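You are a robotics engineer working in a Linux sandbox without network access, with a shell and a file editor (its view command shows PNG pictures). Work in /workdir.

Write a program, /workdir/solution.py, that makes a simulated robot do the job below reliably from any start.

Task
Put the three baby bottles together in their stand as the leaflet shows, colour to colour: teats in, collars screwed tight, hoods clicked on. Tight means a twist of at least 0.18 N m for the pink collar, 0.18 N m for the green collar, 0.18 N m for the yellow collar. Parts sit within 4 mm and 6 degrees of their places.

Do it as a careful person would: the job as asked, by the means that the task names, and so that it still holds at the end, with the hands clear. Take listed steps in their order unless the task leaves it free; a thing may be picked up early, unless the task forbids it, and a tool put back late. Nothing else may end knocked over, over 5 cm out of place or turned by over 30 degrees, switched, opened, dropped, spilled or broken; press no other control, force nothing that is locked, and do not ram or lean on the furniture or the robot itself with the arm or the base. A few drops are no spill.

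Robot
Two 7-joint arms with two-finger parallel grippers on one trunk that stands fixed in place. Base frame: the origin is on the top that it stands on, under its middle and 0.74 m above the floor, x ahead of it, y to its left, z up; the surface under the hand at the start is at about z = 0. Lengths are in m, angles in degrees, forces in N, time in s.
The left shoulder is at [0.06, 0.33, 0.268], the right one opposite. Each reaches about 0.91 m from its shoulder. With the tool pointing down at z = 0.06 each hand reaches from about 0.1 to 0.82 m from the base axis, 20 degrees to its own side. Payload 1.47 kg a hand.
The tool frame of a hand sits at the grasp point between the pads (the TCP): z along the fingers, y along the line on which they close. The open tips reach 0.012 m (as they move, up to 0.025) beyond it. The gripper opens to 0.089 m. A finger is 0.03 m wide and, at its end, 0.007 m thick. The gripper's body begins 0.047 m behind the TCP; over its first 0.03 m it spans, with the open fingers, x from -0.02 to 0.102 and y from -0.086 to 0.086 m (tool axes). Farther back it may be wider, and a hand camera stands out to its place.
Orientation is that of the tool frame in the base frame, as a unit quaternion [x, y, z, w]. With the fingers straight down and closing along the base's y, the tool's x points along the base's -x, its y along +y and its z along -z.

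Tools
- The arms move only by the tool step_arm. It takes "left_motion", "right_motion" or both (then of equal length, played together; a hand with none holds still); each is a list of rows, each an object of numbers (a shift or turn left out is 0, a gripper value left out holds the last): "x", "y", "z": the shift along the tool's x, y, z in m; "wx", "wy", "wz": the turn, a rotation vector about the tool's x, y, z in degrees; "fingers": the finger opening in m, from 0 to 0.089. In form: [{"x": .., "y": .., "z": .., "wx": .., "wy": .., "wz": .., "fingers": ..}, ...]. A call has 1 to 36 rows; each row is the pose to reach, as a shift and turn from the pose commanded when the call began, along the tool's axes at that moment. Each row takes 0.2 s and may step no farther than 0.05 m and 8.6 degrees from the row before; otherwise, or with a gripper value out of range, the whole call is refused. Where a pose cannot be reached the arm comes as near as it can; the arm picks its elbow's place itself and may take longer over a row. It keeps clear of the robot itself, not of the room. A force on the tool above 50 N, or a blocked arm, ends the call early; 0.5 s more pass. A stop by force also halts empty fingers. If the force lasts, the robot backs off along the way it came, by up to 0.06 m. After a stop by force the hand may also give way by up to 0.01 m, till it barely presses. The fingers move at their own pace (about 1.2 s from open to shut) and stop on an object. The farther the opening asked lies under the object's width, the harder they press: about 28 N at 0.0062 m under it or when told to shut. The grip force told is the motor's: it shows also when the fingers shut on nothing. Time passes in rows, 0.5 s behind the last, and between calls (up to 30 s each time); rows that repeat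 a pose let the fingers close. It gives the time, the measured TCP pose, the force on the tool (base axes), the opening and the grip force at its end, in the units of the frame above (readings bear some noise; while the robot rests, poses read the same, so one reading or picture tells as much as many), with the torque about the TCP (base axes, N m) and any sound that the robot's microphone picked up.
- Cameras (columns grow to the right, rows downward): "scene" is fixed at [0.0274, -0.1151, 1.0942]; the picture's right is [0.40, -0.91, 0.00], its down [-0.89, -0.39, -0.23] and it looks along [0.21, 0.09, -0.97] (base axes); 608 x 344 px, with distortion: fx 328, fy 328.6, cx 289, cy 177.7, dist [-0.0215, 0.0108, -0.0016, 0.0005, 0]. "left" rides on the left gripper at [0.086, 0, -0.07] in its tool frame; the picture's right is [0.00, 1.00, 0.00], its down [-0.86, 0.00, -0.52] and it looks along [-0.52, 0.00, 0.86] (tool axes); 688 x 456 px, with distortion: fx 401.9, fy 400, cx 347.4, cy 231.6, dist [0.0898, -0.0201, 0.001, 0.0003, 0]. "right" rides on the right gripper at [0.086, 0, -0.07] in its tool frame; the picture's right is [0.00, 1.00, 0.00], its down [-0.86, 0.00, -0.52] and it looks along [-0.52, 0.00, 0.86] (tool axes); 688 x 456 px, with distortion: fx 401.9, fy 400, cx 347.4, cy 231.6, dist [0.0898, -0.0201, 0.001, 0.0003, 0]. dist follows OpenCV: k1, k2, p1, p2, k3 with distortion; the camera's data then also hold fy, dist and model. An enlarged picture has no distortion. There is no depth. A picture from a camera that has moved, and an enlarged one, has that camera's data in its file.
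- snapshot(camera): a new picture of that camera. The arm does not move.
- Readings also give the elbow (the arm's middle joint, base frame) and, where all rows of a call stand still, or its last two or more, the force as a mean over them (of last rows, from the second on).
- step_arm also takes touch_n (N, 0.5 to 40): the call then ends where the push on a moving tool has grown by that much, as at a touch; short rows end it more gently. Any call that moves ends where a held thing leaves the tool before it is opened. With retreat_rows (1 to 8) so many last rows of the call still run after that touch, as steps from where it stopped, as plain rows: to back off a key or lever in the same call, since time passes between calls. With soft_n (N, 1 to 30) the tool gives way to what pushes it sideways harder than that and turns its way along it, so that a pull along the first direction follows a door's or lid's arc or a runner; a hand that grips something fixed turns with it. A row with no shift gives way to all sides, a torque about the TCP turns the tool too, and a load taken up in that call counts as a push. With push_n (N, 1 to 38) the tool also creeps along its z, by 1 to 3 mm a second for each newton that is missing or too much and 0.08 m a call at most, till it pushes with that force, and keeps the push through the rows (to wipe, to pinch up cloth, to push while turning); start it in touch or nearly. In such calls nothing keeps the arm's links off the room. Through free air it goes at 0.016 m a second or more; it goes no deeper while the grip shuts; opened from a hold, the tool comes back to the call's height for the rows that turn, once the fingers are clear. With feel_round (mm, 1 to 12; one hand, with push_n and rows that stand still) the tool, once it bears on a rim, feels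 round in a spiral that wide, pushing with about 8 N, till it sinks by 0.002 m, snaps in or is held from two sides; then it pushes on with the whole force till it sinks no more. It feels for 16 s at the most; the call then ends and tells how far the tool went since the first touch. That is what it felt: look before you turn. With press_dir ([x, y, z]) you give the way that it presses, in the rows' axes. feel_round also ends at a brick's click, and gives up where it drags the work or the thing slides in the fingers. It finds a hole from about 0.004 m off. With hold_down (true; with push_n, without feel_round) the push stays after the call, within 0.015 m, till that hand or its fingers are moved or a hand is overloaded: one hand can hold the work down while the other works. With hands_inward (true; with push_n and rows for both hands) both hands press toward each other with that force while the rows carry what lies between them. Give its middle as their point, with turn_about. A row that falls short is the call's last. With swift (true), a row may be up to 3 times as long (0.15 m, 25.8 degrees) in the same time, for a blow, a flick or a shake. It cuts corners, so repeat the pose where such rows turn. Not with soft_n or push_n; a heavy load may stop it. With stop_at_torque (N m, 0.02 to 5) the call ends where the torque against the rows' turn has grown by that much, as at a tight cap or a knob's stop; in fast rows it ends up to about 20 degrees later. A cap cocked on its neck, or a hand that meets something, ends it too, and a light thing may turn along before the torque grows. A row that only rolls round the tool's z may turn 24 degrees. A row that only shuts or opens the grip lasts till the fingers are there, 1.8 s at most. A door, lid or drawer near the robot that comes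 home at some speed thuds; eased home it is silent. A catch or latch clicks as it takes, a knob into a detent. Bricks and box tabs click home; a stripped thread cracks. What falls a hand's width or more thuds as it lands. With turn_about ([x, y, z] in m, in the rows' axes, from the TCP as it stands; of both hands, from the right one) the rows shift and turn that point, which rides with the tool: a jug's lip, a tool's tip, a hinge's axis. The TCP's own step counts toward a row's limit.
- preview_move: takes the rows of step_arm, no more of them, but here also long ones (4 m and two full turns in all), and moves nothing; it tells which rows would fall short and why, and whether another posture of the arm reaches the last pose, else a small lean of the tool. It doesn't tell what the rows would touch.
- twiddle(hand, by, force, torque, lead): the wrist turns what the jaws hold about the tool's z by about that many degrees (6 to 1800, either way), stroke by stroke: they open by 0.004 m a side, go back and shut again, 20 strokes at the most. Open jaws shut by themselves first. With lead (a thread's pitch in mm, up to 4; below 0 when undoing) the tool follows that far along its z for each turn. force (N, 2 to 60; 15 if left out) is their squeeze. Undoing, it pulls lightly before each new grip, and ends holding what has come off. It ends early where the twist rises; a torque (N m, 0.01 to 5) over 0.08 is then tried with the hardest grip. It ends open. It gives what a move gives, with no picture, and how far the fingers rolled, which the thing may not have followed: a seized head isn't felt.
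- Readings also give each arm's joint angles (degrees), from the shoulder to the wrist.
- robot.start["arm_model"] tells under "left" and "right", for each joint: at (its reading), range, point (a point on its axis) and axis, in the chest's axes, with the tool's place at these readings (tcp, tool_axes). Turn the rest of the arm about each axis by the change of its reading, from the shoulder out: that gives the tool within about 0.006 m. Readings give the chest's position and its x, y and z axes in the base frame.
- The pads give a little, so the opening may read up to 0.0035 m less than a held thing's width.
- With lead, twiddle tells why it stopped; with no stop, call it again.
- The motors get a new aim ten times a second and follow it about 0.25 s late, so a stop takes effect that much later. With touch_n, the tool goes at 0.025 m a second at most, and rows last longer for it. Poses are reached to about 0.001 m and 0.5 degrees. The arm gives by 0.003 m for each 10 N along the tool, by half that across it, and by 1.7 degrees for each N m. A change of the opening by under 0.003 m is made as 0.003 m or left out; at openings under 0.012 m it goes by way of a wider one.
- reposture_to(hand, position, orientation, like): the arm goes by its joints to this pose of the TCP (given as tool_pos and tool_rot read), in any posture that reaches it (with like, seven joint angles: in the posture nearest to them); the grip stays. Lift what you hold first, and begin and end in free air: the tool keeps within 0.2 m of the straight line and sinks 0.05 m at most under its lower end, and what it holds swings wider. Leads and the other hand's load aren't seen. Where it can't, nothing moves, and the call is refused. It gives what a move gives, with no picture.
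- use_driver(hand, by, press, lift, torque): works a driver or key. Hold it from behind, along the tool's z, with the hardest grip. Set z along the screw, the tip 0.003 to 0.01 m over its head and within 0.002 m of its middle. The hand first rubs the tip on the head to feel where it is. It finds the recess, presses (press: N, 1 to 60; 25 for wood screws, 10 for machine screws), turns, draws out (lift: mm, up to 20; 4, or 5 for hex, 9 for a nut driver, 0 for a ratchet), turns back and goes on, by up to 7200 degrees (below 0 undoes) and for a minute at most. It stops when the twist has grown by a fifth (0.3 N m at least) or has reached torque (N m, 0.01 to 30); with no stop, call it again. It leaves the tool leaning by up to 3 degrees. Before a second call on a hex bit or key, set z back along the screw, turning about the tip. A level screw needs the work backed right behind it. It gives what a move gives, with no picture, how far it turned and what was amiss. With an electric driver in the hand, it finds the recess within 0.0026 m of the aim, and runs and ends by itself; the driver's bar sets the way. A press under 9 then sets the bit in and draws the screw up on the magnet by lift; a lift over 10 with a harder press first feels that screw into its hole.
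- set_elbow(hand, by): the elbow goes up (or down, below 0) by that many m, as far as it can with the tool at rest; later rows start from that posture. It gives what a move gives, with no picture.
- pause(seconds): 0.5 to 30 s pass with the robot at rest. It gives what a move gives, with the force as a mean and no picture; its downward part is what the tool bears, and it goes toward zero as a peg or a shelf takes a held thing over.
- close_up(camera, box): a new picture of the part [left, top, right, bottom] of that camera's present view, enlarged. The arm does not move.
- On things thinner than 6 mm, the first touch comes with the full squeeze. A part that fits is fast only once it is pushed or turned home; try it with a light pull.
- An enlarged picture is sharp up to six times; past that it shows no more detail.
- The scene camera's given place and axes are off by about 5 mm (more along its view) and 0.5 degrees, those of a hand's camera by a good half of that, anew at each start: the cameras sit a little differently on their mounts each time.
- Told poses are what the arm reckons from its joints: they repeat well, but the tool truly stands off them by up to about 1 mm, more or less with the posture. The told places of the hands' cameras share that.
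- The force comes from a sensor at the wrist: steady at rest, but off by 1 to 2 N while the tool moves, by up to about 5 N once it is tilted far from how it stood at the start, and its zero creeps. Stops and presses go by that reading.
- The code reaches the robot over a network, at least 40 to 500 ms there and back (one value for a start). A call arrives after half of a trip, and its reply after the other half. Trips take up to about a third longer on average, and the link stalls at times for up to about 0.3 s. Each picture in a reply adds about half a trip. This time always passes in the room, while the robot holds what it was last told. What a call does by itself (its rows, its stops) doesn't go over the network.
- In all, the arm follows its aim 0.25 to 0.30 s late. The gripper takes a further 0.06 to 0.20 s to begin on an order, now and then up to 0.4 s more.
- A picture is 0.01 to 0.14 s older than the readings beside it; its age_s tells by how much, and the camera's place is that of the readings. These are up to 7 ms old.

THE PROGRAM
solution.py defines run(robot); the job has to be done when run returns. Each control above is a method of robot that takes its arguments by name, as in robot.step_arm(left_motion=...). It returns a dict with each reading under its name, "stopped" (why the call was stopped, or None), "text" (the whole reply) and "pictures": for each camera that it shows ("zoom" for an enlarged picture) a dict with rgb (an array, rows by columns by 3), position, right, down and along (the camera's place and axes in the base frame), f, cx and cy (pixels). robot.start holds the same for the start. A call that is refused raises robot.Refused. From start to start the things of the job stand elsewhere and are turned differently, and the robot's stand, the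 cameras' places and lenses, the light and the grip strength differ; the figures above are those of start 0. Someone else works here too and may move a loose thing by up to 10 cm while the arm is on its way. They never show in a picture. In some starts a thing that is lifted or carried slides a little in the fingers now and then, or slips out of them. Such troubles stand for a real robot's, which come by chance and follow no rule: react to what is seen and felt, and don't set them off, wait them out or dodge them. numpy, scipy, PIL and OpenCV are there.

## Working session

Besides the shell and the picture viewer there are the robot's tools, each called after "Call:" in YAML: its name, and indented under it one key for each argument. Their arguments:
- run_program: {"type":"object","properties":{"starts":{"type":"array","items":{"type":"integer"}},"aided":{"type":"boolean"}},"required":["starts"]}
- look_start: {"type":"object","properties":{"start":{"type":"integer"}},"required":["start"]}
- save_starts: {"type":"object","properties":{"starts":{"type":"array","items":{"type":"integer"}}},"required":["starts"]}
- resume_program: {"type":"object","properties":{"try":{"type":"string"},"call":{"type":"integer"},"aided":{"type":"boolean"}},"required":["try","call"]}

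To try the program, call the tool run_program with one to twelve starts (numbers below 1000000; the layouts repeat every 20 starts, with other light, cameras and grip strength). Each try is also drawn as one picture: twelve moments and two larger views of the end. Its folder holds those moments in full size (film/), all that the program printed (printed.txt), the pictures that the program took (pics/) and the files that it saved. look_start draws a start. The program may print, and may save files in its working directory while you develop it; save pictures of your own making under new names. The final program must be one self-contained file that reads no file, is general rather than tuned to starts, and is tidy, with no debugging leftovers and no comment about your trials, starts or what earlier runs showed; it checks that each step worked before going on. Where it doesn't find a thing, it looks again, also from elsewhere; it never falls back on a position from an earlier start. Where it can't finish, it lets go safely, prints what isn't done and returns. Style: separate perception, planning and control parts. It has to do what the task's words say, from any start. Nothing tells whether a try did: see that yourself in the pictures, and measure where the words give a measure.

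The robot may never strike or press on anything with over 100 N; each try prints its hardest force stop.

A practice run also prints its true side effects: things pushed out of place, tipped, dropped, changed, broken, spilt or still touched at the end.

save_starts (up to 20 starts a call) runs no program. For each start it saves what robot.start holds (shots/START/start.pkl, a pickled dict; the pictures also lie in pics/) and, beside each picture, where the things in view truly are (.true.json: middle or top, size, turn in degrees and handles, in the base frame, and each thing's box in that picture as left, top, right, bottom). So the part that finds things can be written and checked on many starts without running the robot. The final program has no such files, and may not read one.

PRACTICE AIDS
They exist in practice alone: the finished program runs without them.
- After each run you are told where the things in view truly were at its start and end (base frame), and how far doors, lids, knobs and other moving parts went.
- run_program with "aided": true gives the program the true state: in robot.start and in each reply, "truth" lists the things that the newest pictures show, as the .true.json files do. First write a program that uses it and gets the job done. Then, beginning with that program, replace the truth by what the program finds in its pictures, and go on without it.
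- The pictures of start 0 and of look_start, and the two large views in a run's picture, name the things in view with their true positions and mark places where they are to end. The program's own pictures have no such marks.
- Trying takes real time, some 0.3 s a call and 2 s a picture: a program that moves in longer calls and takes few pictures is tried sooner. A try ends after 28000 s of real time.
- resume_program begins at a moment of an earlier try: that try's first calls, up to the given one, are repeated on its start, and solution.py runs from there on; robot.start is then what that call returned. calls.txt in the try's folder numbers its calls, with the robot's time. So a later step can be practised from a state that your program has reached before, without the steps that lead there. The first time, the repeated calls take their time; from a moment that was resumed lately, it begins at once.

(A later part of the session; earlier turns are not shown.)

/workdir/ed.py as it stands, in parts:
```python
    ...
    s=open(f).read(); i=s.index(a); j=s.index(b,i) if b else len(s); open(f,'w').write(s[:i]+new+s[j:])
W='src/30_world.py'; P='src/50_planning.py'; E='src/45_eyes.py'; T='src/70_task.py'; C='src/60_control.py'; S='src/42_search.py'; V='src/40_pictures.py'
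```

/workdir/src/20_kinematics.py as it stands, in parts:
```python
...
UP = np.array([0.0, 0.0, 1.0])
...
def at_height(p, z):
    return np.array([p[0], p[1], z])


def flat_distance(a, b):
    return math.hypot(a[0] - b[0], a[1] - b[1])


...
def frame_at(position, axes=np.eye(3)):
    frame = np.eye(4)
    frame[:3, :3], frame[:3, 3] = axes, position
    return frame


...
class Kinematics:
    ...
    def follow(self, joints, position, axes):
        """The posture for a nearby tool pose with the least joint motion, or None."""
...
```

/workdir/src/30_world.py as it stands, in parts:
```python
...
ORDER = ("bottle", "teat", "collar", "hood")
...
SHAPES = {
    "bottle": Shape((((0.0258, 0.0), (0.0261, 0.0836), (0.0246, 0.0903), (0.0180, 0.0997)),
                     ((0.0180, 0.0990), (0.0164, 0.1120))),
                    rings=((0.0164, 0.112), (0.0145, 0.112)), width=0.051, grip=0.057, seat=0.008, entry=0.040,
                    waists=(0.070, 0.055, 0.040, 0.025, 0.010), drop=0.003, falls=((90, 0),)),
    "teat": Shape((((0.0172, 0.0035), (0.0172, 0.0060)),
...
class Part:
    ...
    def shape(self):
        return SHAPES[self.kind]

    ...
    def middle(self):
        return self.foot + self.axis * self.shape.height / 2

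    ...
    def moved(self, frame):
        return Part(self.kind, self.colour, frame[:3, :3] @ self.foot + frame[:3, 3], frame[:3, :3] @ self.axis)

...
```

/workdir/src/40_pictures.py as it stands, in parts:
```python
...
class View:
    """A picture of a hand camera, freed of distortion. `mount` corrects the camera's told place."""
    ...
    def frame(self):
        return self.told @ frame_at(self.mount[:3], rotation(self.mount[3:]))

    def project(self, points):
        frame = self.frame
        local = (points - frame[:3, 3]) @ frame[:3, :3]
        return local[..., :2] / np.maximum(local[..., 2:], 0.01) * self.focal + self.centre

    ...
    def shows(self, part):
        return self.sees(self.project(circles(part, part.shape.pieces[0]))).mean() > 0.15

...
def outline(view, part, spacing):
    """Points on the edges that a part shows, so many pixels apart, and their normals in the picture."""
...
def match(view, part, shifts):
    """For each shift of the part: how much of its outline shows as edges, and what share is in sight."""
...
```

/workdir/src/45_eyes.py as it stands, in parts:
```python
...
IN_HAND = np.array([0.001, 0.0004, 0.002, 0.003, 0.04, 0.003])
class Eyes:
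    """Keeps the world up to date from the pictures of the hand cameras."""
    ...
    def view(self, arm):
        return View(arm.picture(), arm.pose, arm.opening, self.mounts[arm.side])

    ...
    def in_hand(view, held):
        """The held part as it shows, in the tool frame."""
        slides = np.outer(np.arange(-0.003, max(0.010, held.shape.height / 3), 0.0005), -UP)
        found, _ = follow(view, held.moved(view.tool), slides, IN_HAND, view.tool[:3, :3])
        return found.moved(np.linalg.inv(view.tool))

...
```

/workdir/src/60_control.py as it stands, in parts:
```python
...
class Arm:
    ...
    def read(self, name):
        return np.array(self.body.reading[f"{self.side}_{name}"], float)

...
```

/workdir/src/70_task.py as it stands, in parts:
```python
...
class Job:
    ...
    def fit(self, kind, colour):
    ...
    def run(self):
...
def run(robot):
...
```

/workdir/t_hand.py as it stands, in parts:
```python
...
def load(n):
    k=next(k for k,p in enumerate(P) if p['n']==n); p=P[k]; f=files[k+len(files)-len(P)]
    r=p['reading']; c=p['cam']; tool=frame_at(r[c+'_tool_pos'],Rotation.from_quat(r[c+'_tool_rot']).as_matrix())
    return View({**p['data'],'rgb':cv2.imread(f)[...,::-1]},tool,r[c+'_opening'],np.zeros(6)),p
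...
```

```bash
cd /workdir && sed -n 60,140p runs/047_start67/trace.txt | cut -c1-200; sed -n 1,80p src/30_world.py
```

```text
40 fit/pick/come_down_to/aim/view/picture snapshot
   EYE locate pink bottle True moved 1.4 score 0.80  err [ 0.2 -1. ] z -0.0000/0.000 tilt 0
41 pick/come_down_to/settle_at/move l [0.5668, 0.3847, 0.1434] y-170 F [0.1, -0.2, -0.1] T 0.0 o 0.0659 0.1    
42 fit/pick/come_down_to/aim/view/picture snapshot
   EYE locate pink bottle True moved 0.7 score 0.76  err [ 0.8 -0.6] z -0.0000/0.000 tilt 0
43 fit/pick/come_down_to/move l [0.5675, 0.3864, 0.0799] y-170 F [0.0, -0.1, -0.3] T 0.01 o 0.0659 0.1    
44 fit/pick/come_down_to/aim/view/picture snapshot
   EYE locate pink bottle True moved 0.9 score 0.96  err [-0.1 -0.9] z -0.0000/0.000 tilt 0
45 fit/pick/fingers l [0.5686, 0.3859, 0.0805] y-170 F [-0.31, -0.07, 1.28] T 0.0 o 0.0497 25.3    
46 fit/pick/view/picture snapshot
47 fit/pick/shift/move l [0.5679, 0.3857, 0.1698] y-170 F [0.1, -0.2, -0.5] T 0.01 o 0.0497 25.1    
48 go_above/_tr/travel/sweep l [0.4107, 0.2406, 0.1791] y170 F [0.0, -0.1, -0.3] T 0.0 o 0.0497 25.4    
   TRAVEL [ -7.  11.   1. 113.  -0.  56.   4.] goal [ 14. -17.  -0. 143.  -0.  54.   4.] got [  4. -17.  10. 143.   4.  55.   1.] elbow off 0.016
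49 fit/view/picture snapshot
   EYE locate_held pink bottle None slid [0.  0.7 0. ] ax [ 0. -0. -1.] score 0.91  err [-1.4 -0.8] z 0.0984/0.098 tilt 1
   EYE locate_top pink cup 0.0007878202868060852  score 0.92 
50 fit/settle_at/move l [0.4098, 0.2414, 0.126] y170 F [-0.1, 0.0, -0.4] T 0.01 o 0.05 25.0    
51 fit/insert/lower_to/rest l [0.4099, 0.2415, 0.1263] y170 F [-0.12, -0.01, -0.4] T 0.01 o 0.05 25.2    
52 insert/lower_to/shift/move l [0.41, 0.2414, 0.1115] y170 F [-0.2, 0.2, 0.6] T 0.0 o 0.05 25.1  stopped in row 7 (left hand): the force on the tool changed by as much as was asked; the commanded pos
53 insert/lower_to/shift/move l [0.4102, 0.2414, 0.1115] y170 F [-0.39, 0.33, 2.36] T -0.01 o 0.05 25.0    
54 fit/insert/shift/move l [0.4101, 0.2414, 0.1146] y170 F [-0.3, -0.1, -0.3] T 0.0 o 0.05 25.1    
55 fit/insert/shift/move l [0.4107, 0.2427, 0.1141] y170 F [-1.2, -0.7, -0.1] T 0.01 o 0.05 25.1    
56 fit/insert/lower_to/rest l [0.4108, 0.2427, 0.1142] y170 F [-1.08, -0.62, -0.42] T 0.01 o 0.05 25.2    
57 insert/lower_to/shift/move l [0.4111, 0.2426, 0.1116] y170 F [-0.2, 0.1, 0.6] T 0.01 o 0.05 24.8  stopped in row 3 (left hand): the force on the tool changed by as much as was asked; the commanded 
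58 insert/lower_to/shift/move l [0.4112, 0.2426, 0.1116] y170 F [-0.81, 0.24, 2.55] T 0.02 o 0.05 25.2    
59 fit/insert/shift/move l [0.4114, 0.2425, 0.1143] y170 F [-0.2, 0.0, -0.4] T 0.0 o 0.05 24.3    
60 fit/insert/shift/move l [0.4108, 0.2438, 0.1152] y170 F [-0.4, -0.7, -0.4] T 0.01 o 0.05 24.9    
61 fit/insert/lower_to/rest l [0.4108, 0.2439, 0.1153] y170 F [0.0, -1.66, -0.19] T 0.0 o 0.05 24.6    
62 insert/lower_to/shift/move l [0.4111, 0.2436, 0.1117] y170 F [0.0, -0.6, 0.6] T 0.0 o 0.05 25.2  stopped in row 3 (left hand): the force on the tool changed by as much as was asked; the commanded p
63 insert/lower_to/shift/move l [0.4113, 0.2435, 0.1117] y170 F [-0.77, -0.08, 2.49] T -0.01 o 0.05 25.1    
64 fit/insert/shift/move l [0.411, 0.2435, 0.1144] y170 F [-0.5, -0.3, -0.5] T 0.0 o 0.05 25.2    
65 fit/insert/shift/move l [0.4108, 0.2445, 0.1146] y170 F [-0.3, -2.0, 0.1] T -0.02 o 0.05 25.1    
66 fit/insert/lower_to/rest l [0.4108, 0.2446, 0.1146] y170 F [-0.25, -2.03, 0.16] T 0.0 o 0.05 24.9    
67 insert/lower_to/shift/move l [0.4108, 0.245, 0.1116] y170 F [-0.2, -1.0, 0.8] T 0.01 o 0.05 24.9  stopped in row 3 (left hand): the force on the tool changed by as much as was asked; the commanded 
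68 insert/lower_to/shift/move l [0.411, 0.2448, 0.1116] y170 F [-0.97, -0.3, 2.57] T 0.01 o 0.05 25.2    
69 fit/insert/shift/move l [0.4107, 0.2449, 0.1142] y170 F [-0.2, -0.2, -0.5] T 0.01 o 0.05 24.8    
70 fit/insert/shift/move l [0.4106, 0.2454, 0.1143] y170 F [-0.4, -1.8, -0.3] T 0.0 o 0.05 24.8    
71 fit/insert/lower_to/rest l [0.4104, 0.2454, 0.1144] y170 F [-0.26, -1.86, -0.04] T 0.01 o 0.05 25.0    
72 insert/lower_to/shift/move l [0.4102, 0.246, 0.1116] y170 F [-0.3, -1.1, 0.9] T 0.01 o 0.05 25.1  stopped in row 3 (left hand): the force on the tool changed by as much as was asked; the commanded 
73 insert/lower_to/shift/move l [0.4103, 0.2458, 0.1116] y170 F [-1.07, -0.47, 2.84] T 0.01 o 0.05 25.1    
74 fit/insert/shift/move l [0.4104, 0.2459, 0.1145] y170 F [-0.4, -0.2, -0.5] T 0.02 o 0.05 25.6    
75 fit/insert/shift/move l [0.4095, 0.2467, 0.1148] y170 F [0.5, -1.6, 0.1] T 0.0 o 0.05 24.6    
76 fit/shift/move l [0.4095, 0.2471, 0.1788] y170 F [-0.3, 0.0, -0.3] T 0.0 o 0.05 24.7    
77 fit/view/picture snapshot
   EYE locate_held pink bottle None slid [0.  0.3 0. ] ax [ 0. -0. -1.] score 0.62  err [-1.3 -0.5] z 0.0981/0.075 tilt 0
   EYE locate_top pink cup 0.0040354897069120954  score 0.90 
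78 fit/settle_at/move l [0.4085, 0.246, 0.1258] y170 F [-0.2, -0.1, -0.2] T 0.01 o 0.05 25.0    
79 fit/settle_at/shift/move l [0.4087, 0.246, 0.1261] y170 F [-0.1, 0.0, -0.2] T 0.0 o 0.05 25.4    
80 fit/settle_at/shift/move l [0.4096, 0.2452, 0.1266] y170 F [-0.5, 0.0, -0.3] T 0.01 o 0.05 24.5    
81 fit/insert/lower_to/rest l [0.4096, 0.2452, 0.1266] y170 F [-0.46, 0.12, -0.28] T 0.0 o 0.05 25.3    
82 insert/lower_to/shift/move l [0.4094, 0.2453, 0.1115] y170 F [-0.6, 0.0, 0.6] T 0.01 o 0.05 25.0  stopped in row 7 (left hand): the force on the tool changed by as much as was asked; the commanded 
83 insert/lower_to/shift/move l [0.4095, 0.2454, 0.1115] y170 F [-1.5, 0.2, 2.58] T 0.01 o 0.05 25.0    
84 fit/insert/shift/move l [0.4096, 0.2456, 0.1146] y170 F [-0.5, 0.0, -0.4] T 0.01 o 0.05 25.1    
85 fit/insert/shift/move l [0.4087, 0.245, 0.1144] y170 F [-0.3, 0.0, -0.4] T 0.0 o 0.05 24.7    
86 fit/insert/lower_to/rest l [0.4088, 0.2451, 0.1144] y170 F [-0.35, -0.08, -0.43] T 0.0 o 0.05 24.7    
87 insert/lower_to/shift/move l [0.4085, 0.2447, 0.1117] y170 F [-0.4, 0.0, 0.4] T 0.0 o 0.05 24.6  stopped in row 3 (left hand): the force on the tool changed by as much as was asked; the commanded p
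88 insert/lower_to/shift/move l [0.4087, 0.2447, 0.1117] y170 F [-0.81, 0.12, 2.34] T 0.0 o 0.05 25.4    
89 fit/insert/shift/move l [0.4084, 0.2452, 0.1147] y170 F [-0.2, -0.2, -0.3] T 0.0 o 0.05 24.8    
90 fit/insert/shift/move l [0.4076, 0.2458, 0.1151] y170 F [1.0, -0.5, -0.2] T 0.0 o 0.05 25.0    
91 fit/insert/lower_to/rest l [0.4073, 0.2458, 0.1148] y170 F [0.97, -0.31, -0.18] T 0.0 o 0.05 25.2    
92 insert/lower_to/shift/move l [0.4075, 0.246, 0.1116] y170 F [-0.2, 0.0, 0.8] T 0.01 o 0.05 25.7  stopped in row 3 (left hand): the force on the tool changed by as much as was asked; the commanded p
93 insert/lower_to/shift/move l [0.4077, 0.246, 0.1116] y170 F [-0.77, 0.15, 2.42] T 0.01 o 0.05 25.4    
94 fit/insert/shift/move l [0.4075, 0.246, 0.1145] y170 F [-0.2, -0.1, -0.3] T 0.0 o 0.05 25.1    
95 fit/insert/shift/move l [0.4068, 0.2455, 0.1143] y170 F [0.3, 0.0, -0.3] T -0.01 o 0.05 24.4    
96 fit/insert/lower_to/rest l [0.4068, 0.2456, 0.1143] y170 F [0.46, -0.02, -0.22] T 0.0 o 0.05 24.4    
97 insert/lower_to/shift/move l [0.406, 0.2454, 0.1116] y170 F [-0.4, 0.2, 0.9] T 0.0 o 0.05 24.9  stopped in row 3 (left hand): the force on the tool changed by as much as was asked; the commanded po
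98 insert/lower_to/shift/move l [0.4063, 0.2463, 0.1115] y170 F [-0.03, -0.6, 2.37] T 0.01 o 0.05 25.3    
99 fit/insert/shift/move l [0.4057, 0.2467, 0.1142] y170 F [-0.5, 0.1, -0.3] T 0.0 o 0.05 24.4    
100 fit/insert/shift/move l [0.4061, 0.2475, 0.1139] y170 F [-0.4, 0.0, -0.3] T 0.0 o 0.05 25.0    
101 fit/insert/lower_to/rest l [0.406, 0.2474, 0.1139] y170 F [-0.32, -0.01, -0.31] T -0.01 o 0.05 24.9    
102 insert/lower_to/shift/move l [0.4059, 0.2473, 0.1117] y170 F [-0.5, -0.1, 0.5] T 0.0 o 0.05 24.8  stopped in row 3 (left hand): the force on the tool changed by as much as was asked; the commanded
103 insert/lower_to/shift/move l [0.4057, 0.2471, 0.1116] y170 F [-0.18, 0.37, 2.33] T 0.0 o 0.05 24.6    
104 fit/insert/shift/move l [0.4055, 0.2471, 0.1141] y170 F [-0.4, 0.0, -0.2] T 0.0 o 0.05 25.4    
105 fit/insert/shift/move l [0.4059, 0.248, 0.1143] y170 F [0.2, -0.7, -0.4] T 0.01 o 0.05 24.7    
106 fit/shift/move l [0.4053, 0.2482, 0.1788] y170 F [-0.2, 0.1, -0.4] T 0.01 o 0.05 25.2    
107 fit/view/picture snapshot
   EYE locate_held pink bottle None slid [ 0.  -0.1  0. ] ax [ 0. -0. -1.] score 0.62  err [-1.7 -0.4] z 0.0983/0.075 tilt 0
   EYE locate_top pink cup 0.0035940586135832075  score 0.92 
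108 fit/settle_at/move l [0.4058, 0.2459, 0.1264] y170 F [-0.7, 0.1, -0.3] T 0.01 o 0.05 25.2    
109 fit/insert/lower_to/rest l [0.4057, 0.246, 0.1263] y170 F [-0.59, 0.11, -0.2] T 0.01 o 0.05 24.7    
110 insert/lower_to/shift/move l [0.4061, 0.2461, 0.1115] y170 F [-0.4, 0.1, 0.5] T 0.01 o 0.05 25.1  stopped in row 7 (left hand): the force on the tool changed by as much as was asked; the commanded


# ----------------------------------------------------------------------------
# The things of the job
# ----------------------------------------------------------------------------

SIDES = ("left", "right")
COLOURS = ("pink", "green", "yellow")
ORDER = ("bottle", "teat", "collar", "hood")
Step = collections.namedtuple("Step", "verb kind colour")


@dataclass(frozen=True)
class Shape:
    """A turned part. Heights count from its foot, but `seat` and `entry` from the table."""
    pieces: tuple          # convex pieces, each a row of (radius, height)
    rings: tuple = ()      # circles (radius, height) that show inside its outline from above
    foot_rings: tuple = ()  # and those that show from below
    width: float = 0.0     # between the pads
    grip: float = 0.0      # how low the pads reach
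    squeeze: float = 0.0   # the opening asked for to hold it
    seat: float = 0.0      # its foot when it has been set in its place
    entry: float = 0.0     # its foot when it first meets what is there
    waists: tuple = ()     # where it can be taken when it has fallen over, the best first
    drop: float = 0.025    # from how high it lands upright
    falls: tuple = ()      # pairs of a tilt at which it can lie and the tilt at which to let go of it from there

    @property
    def radius(self):
        return max(r for piece in self.pieces for r, _ in piece)

    @property
    def height(self):
        return max(h for piece in self.pieces for _, h in piece)


SHAPES = {
    "bottle": Shape((((0.0258, 0.0), (0.0261, 0.0836), (0.0246, 0.0903), (0.0180, 0.0997)),
                     ((0.0180, 0.0990), (0.0164, 0.1120))),
                    rings=((0.0164, 0.112), (0.0145, 0.112)), width=0.051, grip=0.057, seat=0.008, entry=0.040,
                    waists=(0.070, 0.055, 0.040, 0.025, 0.010), drop=0.003, falls=((90, 0),)),
    "teat": Shape((((0.0172, 0.0035), (0.0172, 0.0060)),
                   ((0.0129, 0.0), (0.0133, 0.0126), (0.0114, 0.0168), (0.0061, 0.0242)),
                   ((0.0055, 0.0250), (0.0058, 0.0345), (0.0037, 0.0371))),
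                  width=0.022, grip=0.008, squeeze=0.017, seat=0.116, entry=0.120,
                  waists=(0.012, 0.018), falls=((111, 21),)),
    "collar": Shape((((0.0254, 0.0), (0.0254, 0.0094)), ((0.0210, 0.0094), (0.0208, 0.0160), (0.0200, 0.0168))),
                    rings=((0.0137, 0.0168), (0.0200, 0.0168)), width=0.050, grip=0.002, seat=0.113, entry=0.124,
                    foot_rings=((0.0254, 0.0), (0.019, 0.0)), waists=(0.005,), falls=((90, 0), (180, 65))),
    "hood": Shape((((0.0248, 0.0), (0.0243, 0.0295), (0.0200, 0.0395), (0.0136, 0.0442)),),
                  width=0.049, grip=0.012, seat=0.120, entry=0.126,
                  foot_rings=((0.0248, 0.0),), waists=(0.018, 0.008, 0.028), falls=((100, 10), (180, 90))),
    "cup": Shape((((0.0302, 0.006), (0.0302, 0.0395)),), rings=((0.0272, 0.040),)),
}
TABLE = ((-0.05, 0.85), (-0.8, 0.8))
CUP_SPACING = 0.090
PLATE = np.array([0.270, 0.084, 0.006])
LEAFLET = np.array([0.420, 0.193, 0.265])
THREAD_PITCH = 0.003
SCREWED_DOWN = 0.1085
TWIST_NEEDED = 0.18


@dataclass(eq=False)
class Part:
    kind: str
    colour: str
    foot: np.ndarray
    axis: np.ndarray = field(default_factory=UP.copy)
    fast: bool = False    # screwed tight or clicked on

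    @property
    def shape(self):
        return SHAPES[self.kind]

    @property
    def middle(self):
        return self.foot + self.axis * self.shape.height / 2

    @property
```

```bash
cd /workdir && cat > t_slide.py <<'EOF'
import sys
sys.argv=['x','047_start67']
exec(open('t_hand.py').read().split("if __name__")[0])
# mount from the early views and truth
mount=np.zeros(6); views=[]; 
ns=[p['n'] for p in P if p['cam']=='left' and p['n']<40]
def truth_parts(p):
    out=[]
    for t in p['truth']:
        k=t['name'].split()[-1]
        if k in SHAPES and k!='cup' and t['tilt']<3: out.append(Part(k,'',at_height(t['centre'],t['foot_top_z'][0])))
    return out
parts={}
for n in ns:
    v,p=load(n); v.mount=mount; views.append(v)
    for q in truth_parts(p): parts[tuple(q.foot.round(2))]=q
parts=[q for q in parts.values() if sum(v.shows(q) for v in views)>=2]
fit(views,parts,mount=mount,reaches=(12.0, 10.0, 8.0, 6.0, 5.0, 4.0, 3.0, 3.0, 2.0)); print(mount*1000)
v,p=load(49); v.mount=mount
t=next(t for t in p['truth'] if t['name']=='pink baby bottle')
held=Part('bottle','',at_height(t['centre'],t['foot_top_z'][0])).moved(np.linalg.inv(v.tool))
g=Eyes.in_hand(v,held); print(held.foot,g.foot,g.axis)
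ims=[]
for n in (49,77):
    v,p=load(n); v.mount=mount
    s=np.arange(-0.003,0.04,0.002); sc,seen=match(v,g.moved(v.tool),np.outer(s,-UP)); print(np.c_[s*1000,sc,seen].T.round(2))
    out=[]
    for d in np.arange(0,0.04,0.002):
        f,score=follow(v,g.moved(v.tool).moved(frame_at(-d*UP)),np.zeros((1,3)),IN_HAND,v.tool[:3,:3]); out.append((d*1000,score,*(1000*(f.moved(np.linalg.inv(v.tool)).foot-g.foot))))
    print(np.array(out).T.round(2))
    im=v.rgb.copy(); im[v.clear==0]//=2
    for q in v.project(outline(v,g.moved(v.tool),5)[0]): cv2.circle(im,tuple(q.astype(int)),1,(0,0,255),-1)
    if n==77:
        for q in v.project(outline(v,g.moved(v.tool).moved(frame_at(-0.023*UP)),5)[0]): cv2.circle(im,tuple(q.astype(int)),1,(0,160,0),-1)
    ims.append(im)
cv2.imwrite('tmp/a.png',np.hstack(ims)[...,::-1])
EOF
python3 t_slide.py
```

```text
[-0.787  0.758 -2.211 -1.839 -0.37   0.457]
[-0.    -0.001  0.081] [-0.002  0.     0.079] [ 0.013  0.003 -1.   ]
[[-3.   -1.    1.    3.    5.    7.    9.   11.   13.   15.   17.   19.   21.   23.   25.   27.   29.   31.   33.   35.   37.   39.  ]
 [ 0.78  0.73  0.74  0.55  0.33  0.48  0.43  0.36  0.42  0.28  0.17  0.15  0.14  0.12  0.14  0.18  0.17  0.17  0.17  0.15  0.18  0.15]
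 [ 0.19  0.2   0.21  0.31  0.4   0.45  0.48  0.52  0.55  0.61  0.64  0.72  0.85  0.87  0.87  0.88  0.89  0.91  0.92  0.93  0.95  0.96]]
[[ 0.    2.    4.    6.    8.   10.   12.   14.   16.   18.   20.   22.   24.   26.   28.   30.   32.   34.   36.   38.  ]
 [ 0.79  0.85  0.55  0.64  0.68  0.52  0.47  0.4   0.37  0.21  0.13  0.18  0.16  0.2   0.21  0.17  0.18  0.15  0.17  0.21]
 [-1.34 -1.37 -1.9  -2.57 -3.06 -1.46 -1.12 -1.35 -0.32 -0.47 -0.39 -1.06 -0.74 -0.47 -0.5   0.05  0.18  0.99  1.22  1.07]
 [ 0.58  0.57  0.57  0.6   0.54  0.31  0.1   0.2   0.24 -0.02 -0.06  0.25  0.16  0.02 -0.04 -0.09 -0.11 -0.31 -0.3  -0.18]
 [ 2.98  3.19  4.35  6.26  6.88 10.   10.8  14.41 16.95 17.55 20.62 23.42 25.57 27.11 28.31 31.17 32.58 34.79 36.79 38.85]]
[[-3.   -1.    1.    3.    5.    7.    9.   11.   13.   15.   17.   19.   21.   23.   25.   27.   29.   31.   33.   35.   37.   39.  ]
 [ 0.4   0.4   0.42  0.35  0.37  0.36  0.31  0.3   0.25  0.31  0.3   0.27  0.31  0.45  0.55  0.42  0.36  0.29  0.33  0.34  0.31  0.33]
 [ 0.19  0.2   0.22  0.32  0.4   0.45  0.49  0.53  0.57  0.61  0.64  0.73  0.86  0.88  0.88  0.87  0.91  0.91  0.92  0.94  0.95  0.96]]
[[ 0.    2.    4.    6.    8.   10.   12.   14.   16.   18.   20.   22.   24.   26.   28.   30.   32.   34.   36.   38.  ]
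 [ 0.58  0.45  0.43  0.43  0.44  0.33  0.32  0.31  0.28  0.29  0.29  0.47  0.74  0.66  0.56  0.45  0.38  0.37  0.37  0.38]
 [-0.86 -0.22 -0.2  -0.23  0.07  0.52  0.27  1.45  1.09  0.53 -0.08 -1.08 -2.23 -2.31 -2.75 -3.53 -1.41 -1.88 -2.08 -0.84]
 [ 0.48  0.33  0.34  0.31  0.23  0.14  0.12 -0.08 -0.11  0.06  0.17  0.38  0.78  0.71  0.68  0.67  0.31  0.25  0.41  0.11]
 [ 0.06  3.38  5.35  7.2   9.24 11.44 12.7  15.71 16.51 18.72 20.63 23.16 25.85 26.68 27.05 30.63 32.72 33.22 36.55 39.11]]
```

View /workdir/tmp/a.png

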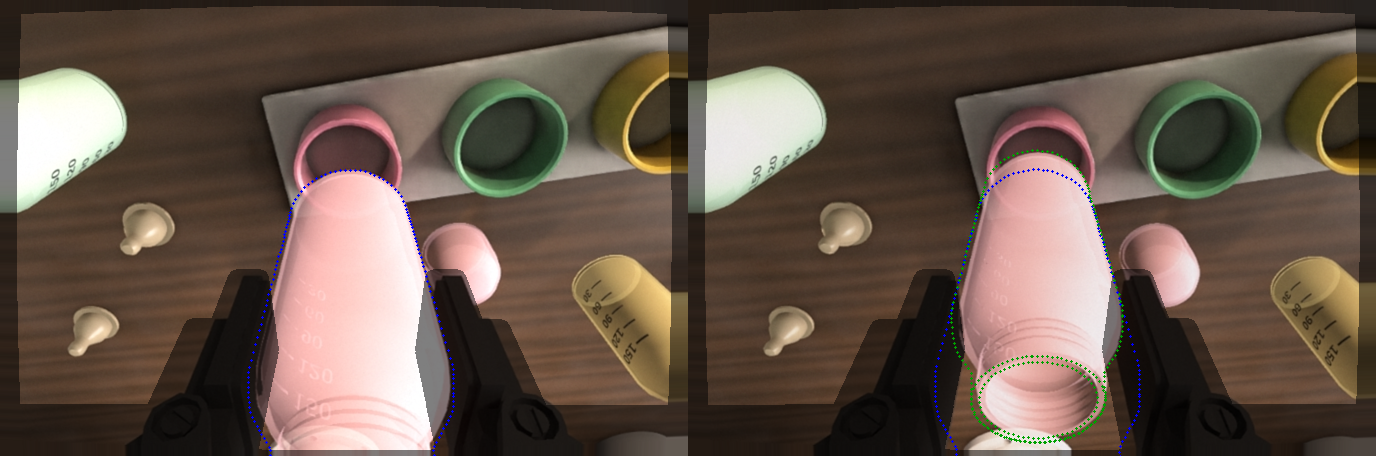

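```bash
cd /workdir && ls runs/*/pics.pkl | wc -l; nproc; cat > t_slide2.py <<'EOF'
import pickle,sys,glob,os
os.environ['OMP_NUM_THREADS']='1'; os.environ['OPENBLAS_NUM_THREADS']='1'
for f in sorted(glob.glob('src/*.py')): exec(open(f).read())
np.set_printoptions(precision=3,suppress=True,linewidth=200)
def one(run):
    res=[]
    try: P=pickle.load(open(f'{run}/pics.pkl','rb'))
    except Exception as e: return res
    files=sorted(glob.glob(f'{run}/pics/*.png'),key=lambda f:int(f.split('/')[-1].split('_')[0]))
    if not P or not P[0].get('truth') or len(files)<len(P): return res
    mounts={'left':np.zeros(6),'right':np.zeros(6)}
    def load(k):
        p=P[k]; f=files[k+len(files)-len(P)]; r=p['reading']; c=p['cam']
        tool=frame_at(r[c+'_tool_pos'],Rotation.from_quat(r[c+'_tool_rot']).as_matrix())
        return View({**p['data'],'rgb':cv2.imread(f)[...,::-1]},tool,r[c+'_opening'],mounts[c])
    def tparts(p):
        return [(Part(t['name'].split()[-1],'',at_height(t['centre'],t['foot_top_z'][0])),t) for t in p['truth'] if t['name'].split()[-1] in ORDER]
    first=next((k for k,p in enumerate(P) if 'aim' in p['who']),0)
    if first<8: return res
    for c in mounts:
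        ks=[k for k in range(first) if P[k]['cam']==c]; views=[load(k) for k in ks]; parts={}
        for k in ks:
            for q,t in tparts(P[k]):
                if t['tilt']<3: parts[tuple(q.foot.round(2))]=q
        parts=[q for q in parts.values() if sum(v.shows(q) for v in views)>=2]
        fit(views,parts,mount=mounts[c],reaches=(12.0, 10.0, 8.0, 6.0, 5.0, 4.0, 3.0, 3.0, 2.0))
    g=None
    for k,p in enumerate(P):
        if p['cam'] not in mounts: continue
        r=p['reading']; c=p['cam']
        if r[c+'_finger_force']<3: continue
        v=load(k); ps=[(q,t) for q,t in tparts(p) if flat_distance(q.middle,v.tool[:3,3])<.03 and abs(q.middle[2]-v.tool[2,3])<.06 and abs(q.shape.width-r[c+'_opening'])<.006]
        if not ps: continue
        q,t=min(ps,key=lambda x:np.linalg.norm(x[0].middle-v.tool[:3,3]))
        if t['tilt']>8: g=None; continue
        true=q.moved(np.linalg.inv(v.tool))
        if p['who'].endswith('pick/view/picture'):
            g=Eyes.in_hand(v,true); t0=true
        elif g is not None and p['who'].endswith('fit/view/picture') and g.kind==q.kind:
            base=g.moved(v.tool)
            slides = np.outer(np.arange(-0.003, max(0.010, g.shape.height / 3), 0.0005), -UP)
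            f0,s0=follow(v,base,slides,IN_HAND,v.tool[:3,:3])
            alts=[]
            for d in np.arange(0.006,max(0.010,g.shape.height/3),0.004):
                f,s=follow(v,base.moved(frame_at(-d*UP)),np.outer(np.arange(-.002,.0021,.0005),-UP),IN_HAND,v.tool[:3,:3])
                alts.append((s,1000*(base.foot-f.foot)[2]))
            res.append((run[5:],p['n'],q.kind,1000*((t0.moved(v.tool)).foot-q.foot)[2],1000*(base.foot-f0.foot)[2],s0,*max(alts)[::-1]))
    return res
if __name__=='__main__':
    from multiprocessing import Pool
    runs=sorted(os.path.dirname(f) for f in glob.glob('runs/*/pics.pkl'))
    with Pool(os.cpu_count()) as pool: R=sum(pool.map(one,runs,1),[])
    pickle.dump(R,open('tmp/slide.pkl','wb')); print(len(R))
EOF
timeout 560 python3 t_slide2.py
```

```text
64
2
75
```

```bash
cd /workdir && python3 -c "
import pickle
R=pickle.load(open('tmp/slide.pkl','rb'))
for r in sorted(R,key=lambda r:(r[2],r[3])): print('%-16s %4d %-7s true %5.1f | old %5.1f %.2f | alt %5.1f %.2f'%r)
"; ls runs/*/pics.pkl | xargs -n1 dirname | while read d; do echo -n "$d $(ls $d/pics 2>/dev/null| wc -l); "; done
```

```text
047_start67       192 bottle  true  -0.7 | old   0.6 0.87 | alt   2.4 0.86
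047_start61        56 bottle  true  -0.2 | old   1.1 0.85 | alt   3.9 0.73
044_start1010     103 bottle  true  -0.1 | old   0.3 0.96 | alt   3.5 0.84
047_start61       190 bottle  true   0.0 | old   2.1 0.78 | alt   2.3 0.79
044_start1010      76 bottle  true   0.0 | old   1.3 0.81 | alt   2.3 0.84
047_start63        52 bottle  true   0.1 | old   1.1 0.96 | alt   3.3 0.78
047_start67       321 bottle  true   0.1 | old   1.3 0.84 | alt   5.1 0.67
047_start67       449 bottle  true   0.2 | old   0.3 0.78 | alt   6.1 0.58
044_start216       76 bottle  true   0.2 | old   0.5 0.91 | alt   2.7 0.82
044_start1000      89 bottle  true   0.2 | old   0.5 0.84 | alt   4.7 0.72
044_start216       53 bottle  true   0.2 | old   1.5 0.85 | alt   3.1 0.78
044_start1000      56 bottle  true   0.3 | old   1.4 0.75 | alt   4.0 0.81
044_start1000     110 bottle  true   0.3 | old   2.4 0.69 | alt   4.8 0.72
044_start216       98 bottle  true   0.4 | old   1.7 0.94 | alt   3.6 0.90
044_start1010      57 bottle  true   0.4 | old   1.3 0.92 | alt   4.4 0.86
047_start67        49 bottle  true   0.6 | old   1.0 0.92 | alt   6.5 0.65
047_start63       200 bottle  true   0.7 | old   0.8 0.85 | alt   3.5 0.68
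047_start61       317 bottle  true   0.8 | old   1.1 0.84 | alt   2.7 0.86
047_start63       336 bottle  true   1.0 | old   0.8 0.81 | alt   5.9 0.62
047_start67        77 bottle  true  23.3 | old  -0.5 0.62 | alt  23.6 0.75
047_start67       107 bottle  true  23.3 | old  -0.7 0.61 | alt  24.8 0.70
047_start61       107 collar  true  -0.8 | old  -0.6 0.89 | alt   6.2 0.33
044_start1000     326 collar  true  -0.5 | old  -0.0 0.96 | alt   7.7 0.19
044_start1010     368 collar  true  -0.3 | old   0.3 0.92 | alt   5.1 0.41
044_start216      303 collar  true  -0.2 | old   0.1 0.88 | alt   4.7 0.34
047_start67       363 collar  true  -0.2 | old  -0.2 0.88 | alt   7.8 0.42
047_start61       389 collar  true  -0.1 | old   0.0 0.93 | alt   7.9 0.36
047_start63       386 collar  true  -0.1 | old  -0.0 0.87 | alt   5.5 0.33
044_start1010     293 collar  true   0.0 | old  -0.5 0.86 | alt   8.3 0.42
047_start67       239 collar  true   0.1 | old   0.4 0.89 | alt   8.8 0.40
044_start216      399 collar  true   0.2 | old   0.1 0.87 | alt   3.2 0.38
047_start67       496 collar  true   0.2 | old  -0.0 0.91 | alt   7.8 0.34
047_start63       112 collar  true   0.2 | old   0.4 0.87 | alt   5.6 0.45
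047_start63       251 collar  true   0.3 | old   0.1 0.89 | alt   5.8 0.39
047_start61       235 collar  true   0.5 | old   0.2 0.96 | alt   4.7 0.36
044_start216      193 collar  true   0.6 | old   0.2 0.85 | alt   5.4 0.35
044_start1000     206 collar  true   0.7 | old   0.7 0.92 | alt   6.7 0.39
044_start1010     194 collar  true   0.7 | old   0.7 0.84 | alt   5.1 0.37
044_start1000     428 collar  true   0.8 | old   0.3 0.93 | alt   6.4 0.39
047_start61       466 hood    true  -0.9 | old  -0.8 0.95 | alt   3.8 0.69
044_start1000     573 hood    true  -0.7 | old  -0.9 0.93 | alt   3.4 0.45
044_start1010     468 hood    true  -0.4 | old  -0.6 0.96 | alt   3.5 0.48
044_start216      713 hood    true  -0.3 | old   0.2 0.86 | alt   3.8 0.25
044_start216      515 hood    true  -0.3 | old  -0.2 0.85 | alt   5.9 0.24
044_start1010     539 hood    true  -0.3 | old  -0.9 0.96 | alt   3.7 0.36
047_start63       520 hood    true  -0.3 | old  -0.6 0.90 | alt   2.9 0.40
044_start216      546 hood    true  -0.2 | old  -0.1 0.92 | alt   3.7 0.45
044_start1010     506 hood    true  -0.2 | old  -0.5 0.89 | alt  12.1 0.30
047_start61       497 hood    true  -0.0 | old  -0.6 0.87 | alt   4.7 0.35
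047_start67       618 hood    true   0.0 | old  -0.3 0.93 | alt   4.1 0.38
044_start1000     605 hood    true   0.0 | old  -0.1 0.92 | alt   4.3 0.57
047_start63       488 hood    true   0.0 | old  -0.2 0.79 | alt   4.6 0.29
047_start61       525 hood    true   0.1 | old  -0.2 0.93 | alt   3.0 0.61
047_start67       585 hood    true   0.3 | old  -0.4 0.78 | alt   3.4 0.52
047_start63       552 hood    true   0.6 | old   0.3 0.94 | alt   3.3 0.68
044_start1000     538 hood    true   0.7 | old   0.0 0.78 | alt   3.2 0.63
047_start67       658 hood    true   0.9 | old   0.5 0.91 | alt   3.8 0.72
047_start61       338 teat    true  -0.6 | old   0.1 0.57 | alt   5.2 0.18
047_start67       340 teat    true  -0.6 | old  -0.1 0.70 | alt   4.0 0.34
044_start216      142 teat    true  -0.5 | old  -0.0 0.58 | alt   5.0 0.26
044_start1000     136 teat    true  -0.5 | old   0.4 0.55 | alt   5.3 0.19
044_start1010     126 teat    true  -0.4 | old  -0.2 0.55 | alt   5.5 0.20
044_start1000     180 teat    true  -0.3 | old  -0.5 0.50 | alt   4.5 0.19
047_start63        88 teat    true  -0.2 | old   0.2 0.60 | alt   4.0 0.26
047_start67       472 teat    true  -0.1 | old   0.5 0.54 | alt   5.7 0.18
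044_start1010     170 teat    true  -0.1 | old   0.6 0.58 | alt   5.5 0.22
044_start1000     157 teat    true   0.0 | old   0.4 0.53 | alt   5.5 0.21
047_start67       214 teat    true   0.1 | old  -0.0 0.59 | alt   5.2 0.37
047_start61        84 teat    true   0.2 | old   0.4 0.69 | alt   4.9 0.22
047_start63       362 teat    true   0.2 | old  -0.5 0.51 | alt   4.8 0.16
044_start1010     149 teat    true   0.3 | old   0.8 0.58 | alt  10.8 0.22
044_start216      169 teat    true   0.3 | old  -0.3 0.68 | alt   7.8 0.23
047_start61       214 teat    true   0.4 | old   0.4 0.53 | alt  11.2 0.22
044_start216      122 teat    true   0.5 | old   0.3 0.53 | alt   8.0 0.23
047_start63       225 teat    true   0.8 | old   0.4 0.61 | alt   6.6 0.28
runs/022_start0 66; runs/024_start0 112; runs/024_start1 134; runs/024_start2 94; runs/024_start3 48; runs/026_start10 92; runs/026_start11 160; runs/026_start2 170; runs/026_start3 122; runs/026_start4 160; runs/026_start5 132; runs/026_start6 104; runs/026_start7 168; runs/026_start8 102; runs/026_start9 102; runs/029_start10 172; runs/029_start2 182; runs/029_start3 160; runs/029_start5 160; runs/029_start6 196; runs/029_start8 102; runs/029_start9 102; runs/031_start12 56; runs/031_start13 56; runs/032_start12 202; runs/032_start13 184; runs/034_start14 184; runs/034_start15 184; runs/034_start16 184; runs/034_start17 188; runs/034_start18 234; runs/034_start19 236; runs/034_start26 188; runs/034_start28 244; runs/034_start29 208; runs/034_start30 188; runs/037_start18 666; runs/037_start3 328; runs/037_start5 122; runs/038_start11 422; runs/038_start18 490; runs/038_start5 398; runs/038_start7 318; runs/039_start11 304; runs/040_start40 190; runs/040_start41 198; runs/040_start42 238; runs/040_start43 262; runs/040_start44 190; runs/040_start45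 196; runs/040_start46 190; runs/040_start47 198; runs/040_start50 274; runs/040_start51 224; runs/040_start52 190; runs/040_start53 190; runs/044_start1000 190; runs/044_start1010 190; runs/044_start216 262; runs/045_start1000 44; runs/046_start1000 38; runs/047_start61 210; runs/047_start63 194; runs/047_start67 222; 
```

```bash
cd /workdir && cp src/45_eyes.py tmp/45_eyes_before.py && python3 - <<'EOF'
p='src/45_eyes.py'; s=open(p).read()
old=s[s.index('        """The held part as it shows, in the tool frame."""'):s.index('        return found.moved(np.linalg.inv(view.tool))')]
new='''        """The held part as it shows, in the tool frame; a long slide counts only where it shows clearly better."""
        slides = np.outer(np.arange(-0.003, 0.010, 0.0005), -UP)
        seen = [follow(view, held.moved(frame_at(-start * UP) @ view.tool), slides, IN_HAND, view.tool[:3, :3])
                for start in np.arange(0.0, held.shape.height / 3, 0.010)]
        found, _ = max(seen, key=lambda hit: hit[1] + 0.06 * (hit is seen[0]))
'''
open(p,'w').write(s.replace(old,new))
p='t_slide2.py'; s=open(p).read()
a=s.index("            alts=[]"); b=s.index("            res.append")
s=s[:a]+"            now=Eyes.in_hand(v,g).moved(v.tool); alts=[(0,1000*(base.foot-now.foot)[2])]\n"+s[b:]
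s=s.replace("if not P or not P[0].get('truth') or len(files)<len(P): return res","if not P or not any(p.get('truth') for p in P) or len(files)<len(P): print('skip',run,len(P),len(files)); return res").replace("if first<8: return res","if first<8: print('few',run,first); return res")
open(p,'w').write(s)
EOF
timeout 560 python3 t_slide2.py | tr '\n' ';'; python3 -c "
import pickle
R=pickle.load(open('tmp/slide.pkl','rb'))
for r in sorted(R,key=lambda r:(r[2],r[3])):
  if abs(r[4]-r[6])>.3 or abs(r[3]-r[6])>2: print('%-16s %4d %-7s true %5.1f | old %5.1f %.2f | alt %5.1f %.2f'%r)
"
```

```text
few runs/022_start0 0;few runs/024_start1 0;few runs/024_start3 0;few runs/026_start10 0;few runs/026_start3 0;few runs/026_start4 0;few runs/026_start6 0;few runs/026_start8 0;few runs/029_start10 0;few runs/029_start3 0;few runs/029_start6 0;few runs/029_start9 0;few runs/032_start12 0;few runs/034_start14 0;few runs/034_start16 0;few runs/034_start18 0;few runs/034_start26 0;few runs/034_start28 0;few runs/034_start30 0;few runs/037_start3 0;few runs/037_start5 0;few runs/038_start11 0;few runs/038_start18 0;few runs/038_start7 0;few runs/039_start11 0;few runs/040_start42 0;few runs/040_start44 0;few runs/040_start45 0;few runs/040_start47 0;few runs/040_start51 0;few runs/040_start52 0;few runs/024_start0 0;few runs/024_start2 0;few runs/026_start11 0;few runs/026_start2 0;few runs/026_start5 0;few runs/026_start7 0;few runs/026_start9 0;few runs/029_start2 0;few runs/029_start5 0;few runs/029_start8 0;few runs/031_start12 0;few runs/031_start13 0;few runs/032_start13 0;few runs/034_start15 0;few runs/034_start17 0;few runs/034_start19 0;few runs/034_start29 0;few runs/037_start18 0;few runs/038_start5 0;few runs/040_start40 0;few runs/040_start41 0;few runs/040_start43 0;few runs/040_start46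 0;few runs/040_start50 0;few runs/040_start53 0;few runs/045_start1000 0;few runs/046_start1000 0;75;047_start61       190 bottle  true   0.0 | old   2.1 0.78 | alt   2.1 0.00
044_start1000     110 bottle  true   0.3 | old   2.4 0.69 | alt   2.4 0.00
047_start67        77 bottle  true  23.3 | old  -0.5 0.62 | alt  23.4 0.00
047_start67       107 bottle  true  23.3 | old  -0.7 0.61 | alt  23.5 0.00
```

```bash
cd /workdir && python3 -c "
import pickle,collections
for r in ('040_start40','034_start14','026_start3'):
  P=pickle.load(open(f'runs/{r}/pics.pkl','rb')); print(r,collections.Counter(p['who'] for p in P))
"
```

```text
040_start40 Counter({'next_move/fit/pick/come_down_to/view/picture': 36, 'next_move/fit/view/picture': 24, 'next_move/fit/pick/view/picture': 12, 'explore/survey/look_from/view/picture': 8, 'explore/look_from/view/picture': 6, 'next_move/fasten/screw/view/picture': 3, 'next_move/inspect/look_from/view/picture': 3})
034_start14 Counter({'fit/pick/come_down_to/view/picture': 36, 'fit/view/picture': 24, 'fit/pick/view/picture': 12, 'explore/survey/look_from/view/picture': 8, 'explore/look_from/view/picture': 6, 'fasten/screw/view/picture': 3})
026_start3 Counter({'recover/survey/view/picture': 24, 'fit/pick/view/picture': 12, 'survey/view/picture': 8, 'fit/place/view/picture': 8, 'calibrate/view/picture': 6})
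```

```bash
cd /workdir && sed -i "s/if 'aim' in p\['who'\]/if 'come_down_to' in p['who']/" t_slide2.py && timeout 570 python3 t_slide2.py | tr '\n' ';'; python3 -c "
import pickle
R=pickle.load(open('tmp/slide.pkl','rb'))
for r in sorted(R,key=lambda r:(r[2],r[3])):
  if abs(r[4]-r[6])>.3 or abs(r[3]-r[6])>2.5 or abs(r[3])>2: print('%-16s %4d %-7s true %5.1f | old %5.1f %.2f | alt %5.1f %.2f'%r)
"
```

```text
few runs/024_start0 0;few runs/024_start3 0;few runs/026_start10 0;few runs/026_start11 0;few runs/026_start3 0;few runs/026_start4 0;few runs/026_start6 0;few runs/026_start8 0;few runs/029_start10 0;few runs/029_start3 0;few runs/029_start6 0;few runs/045_start1000 0;few runs/046_start1000 0;few runs/022_start0 0;few runs/024_start1 0;few runs/024_start2 0;few runs/026_start2 0;few runs/026_start5 0;few runs/026_start7 0;few runs/026_start9 0;few runs/029_start2 0;few runs/029_start5 0;few runs/029_start8 0;few runs/029_start9 0;420;040_start44        72 bottle  true  -0.7 | old   2.2 0.81 | alt   2.2 0.00
034_start15       104 bottle  true  -0.5 | old   2.4 0.58 | alt   6.6 0.00
040_start50       102 bottle  true  -0.5 | old   2.4 0.72 | alt   2.4 0.00
034_start15        58 bottle  true  -0.4 | old   2.4 0.59 | alt   2.4 0.00
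040_start50        52 bottle  true  -0.3 | old   2.9 0.74 | alt   2.9 0.00
034_start14        82 bottle  true  -0.3 | old   2.8 0.90 | alt   2.8 0.00
034_start16        54 bottle  true  -0.1 | old   2.7 0.67 | alt   2.7 0.00
040_start46        98 bottle  true   0.1 | old   2.8 0.84 | alt   2.8 0.00
038_start7        154 bottle  true   0.2 | old   2.9 0.69 | alt   2.9 0.00
040_start50       185 bottle  true   0.5 | old   7.0 0.44 | alt   7.0 0.00
040_start46        50 bottle  true   5.1 | old   5.2 0.92 | alt   5.2 0.00
047_start67        77 bottle  true  23.3 | old  -0.5 0.62 | alt  23.4 0.00
047_start67       107 bottle  true  23.3 | old  -0.7 0.61 | alt  23.5 0.00
040_start51        53 bottle  true  26.3 | old  26.1 0.79 | alt  26.1 0.00
040_start51        82 bottle  true  26.3 | old  26.2 0.80 | alt  26.2 0.00
040_start51       112 bottle  true  26.5 | old  28.6 0.70 | alt  26.2 0.00
034_start19       184 teat    true  -2.1 | old  -2.6 0.62 | alt  -2.6 0.00
040_start42       152 teat    true   0.0 | old  -2.8 0.48 | alt  -2.8 0.00
040_start46       148 teat    true   2.4 | old   2.1 0.55 | alt   2.1 0.00
```

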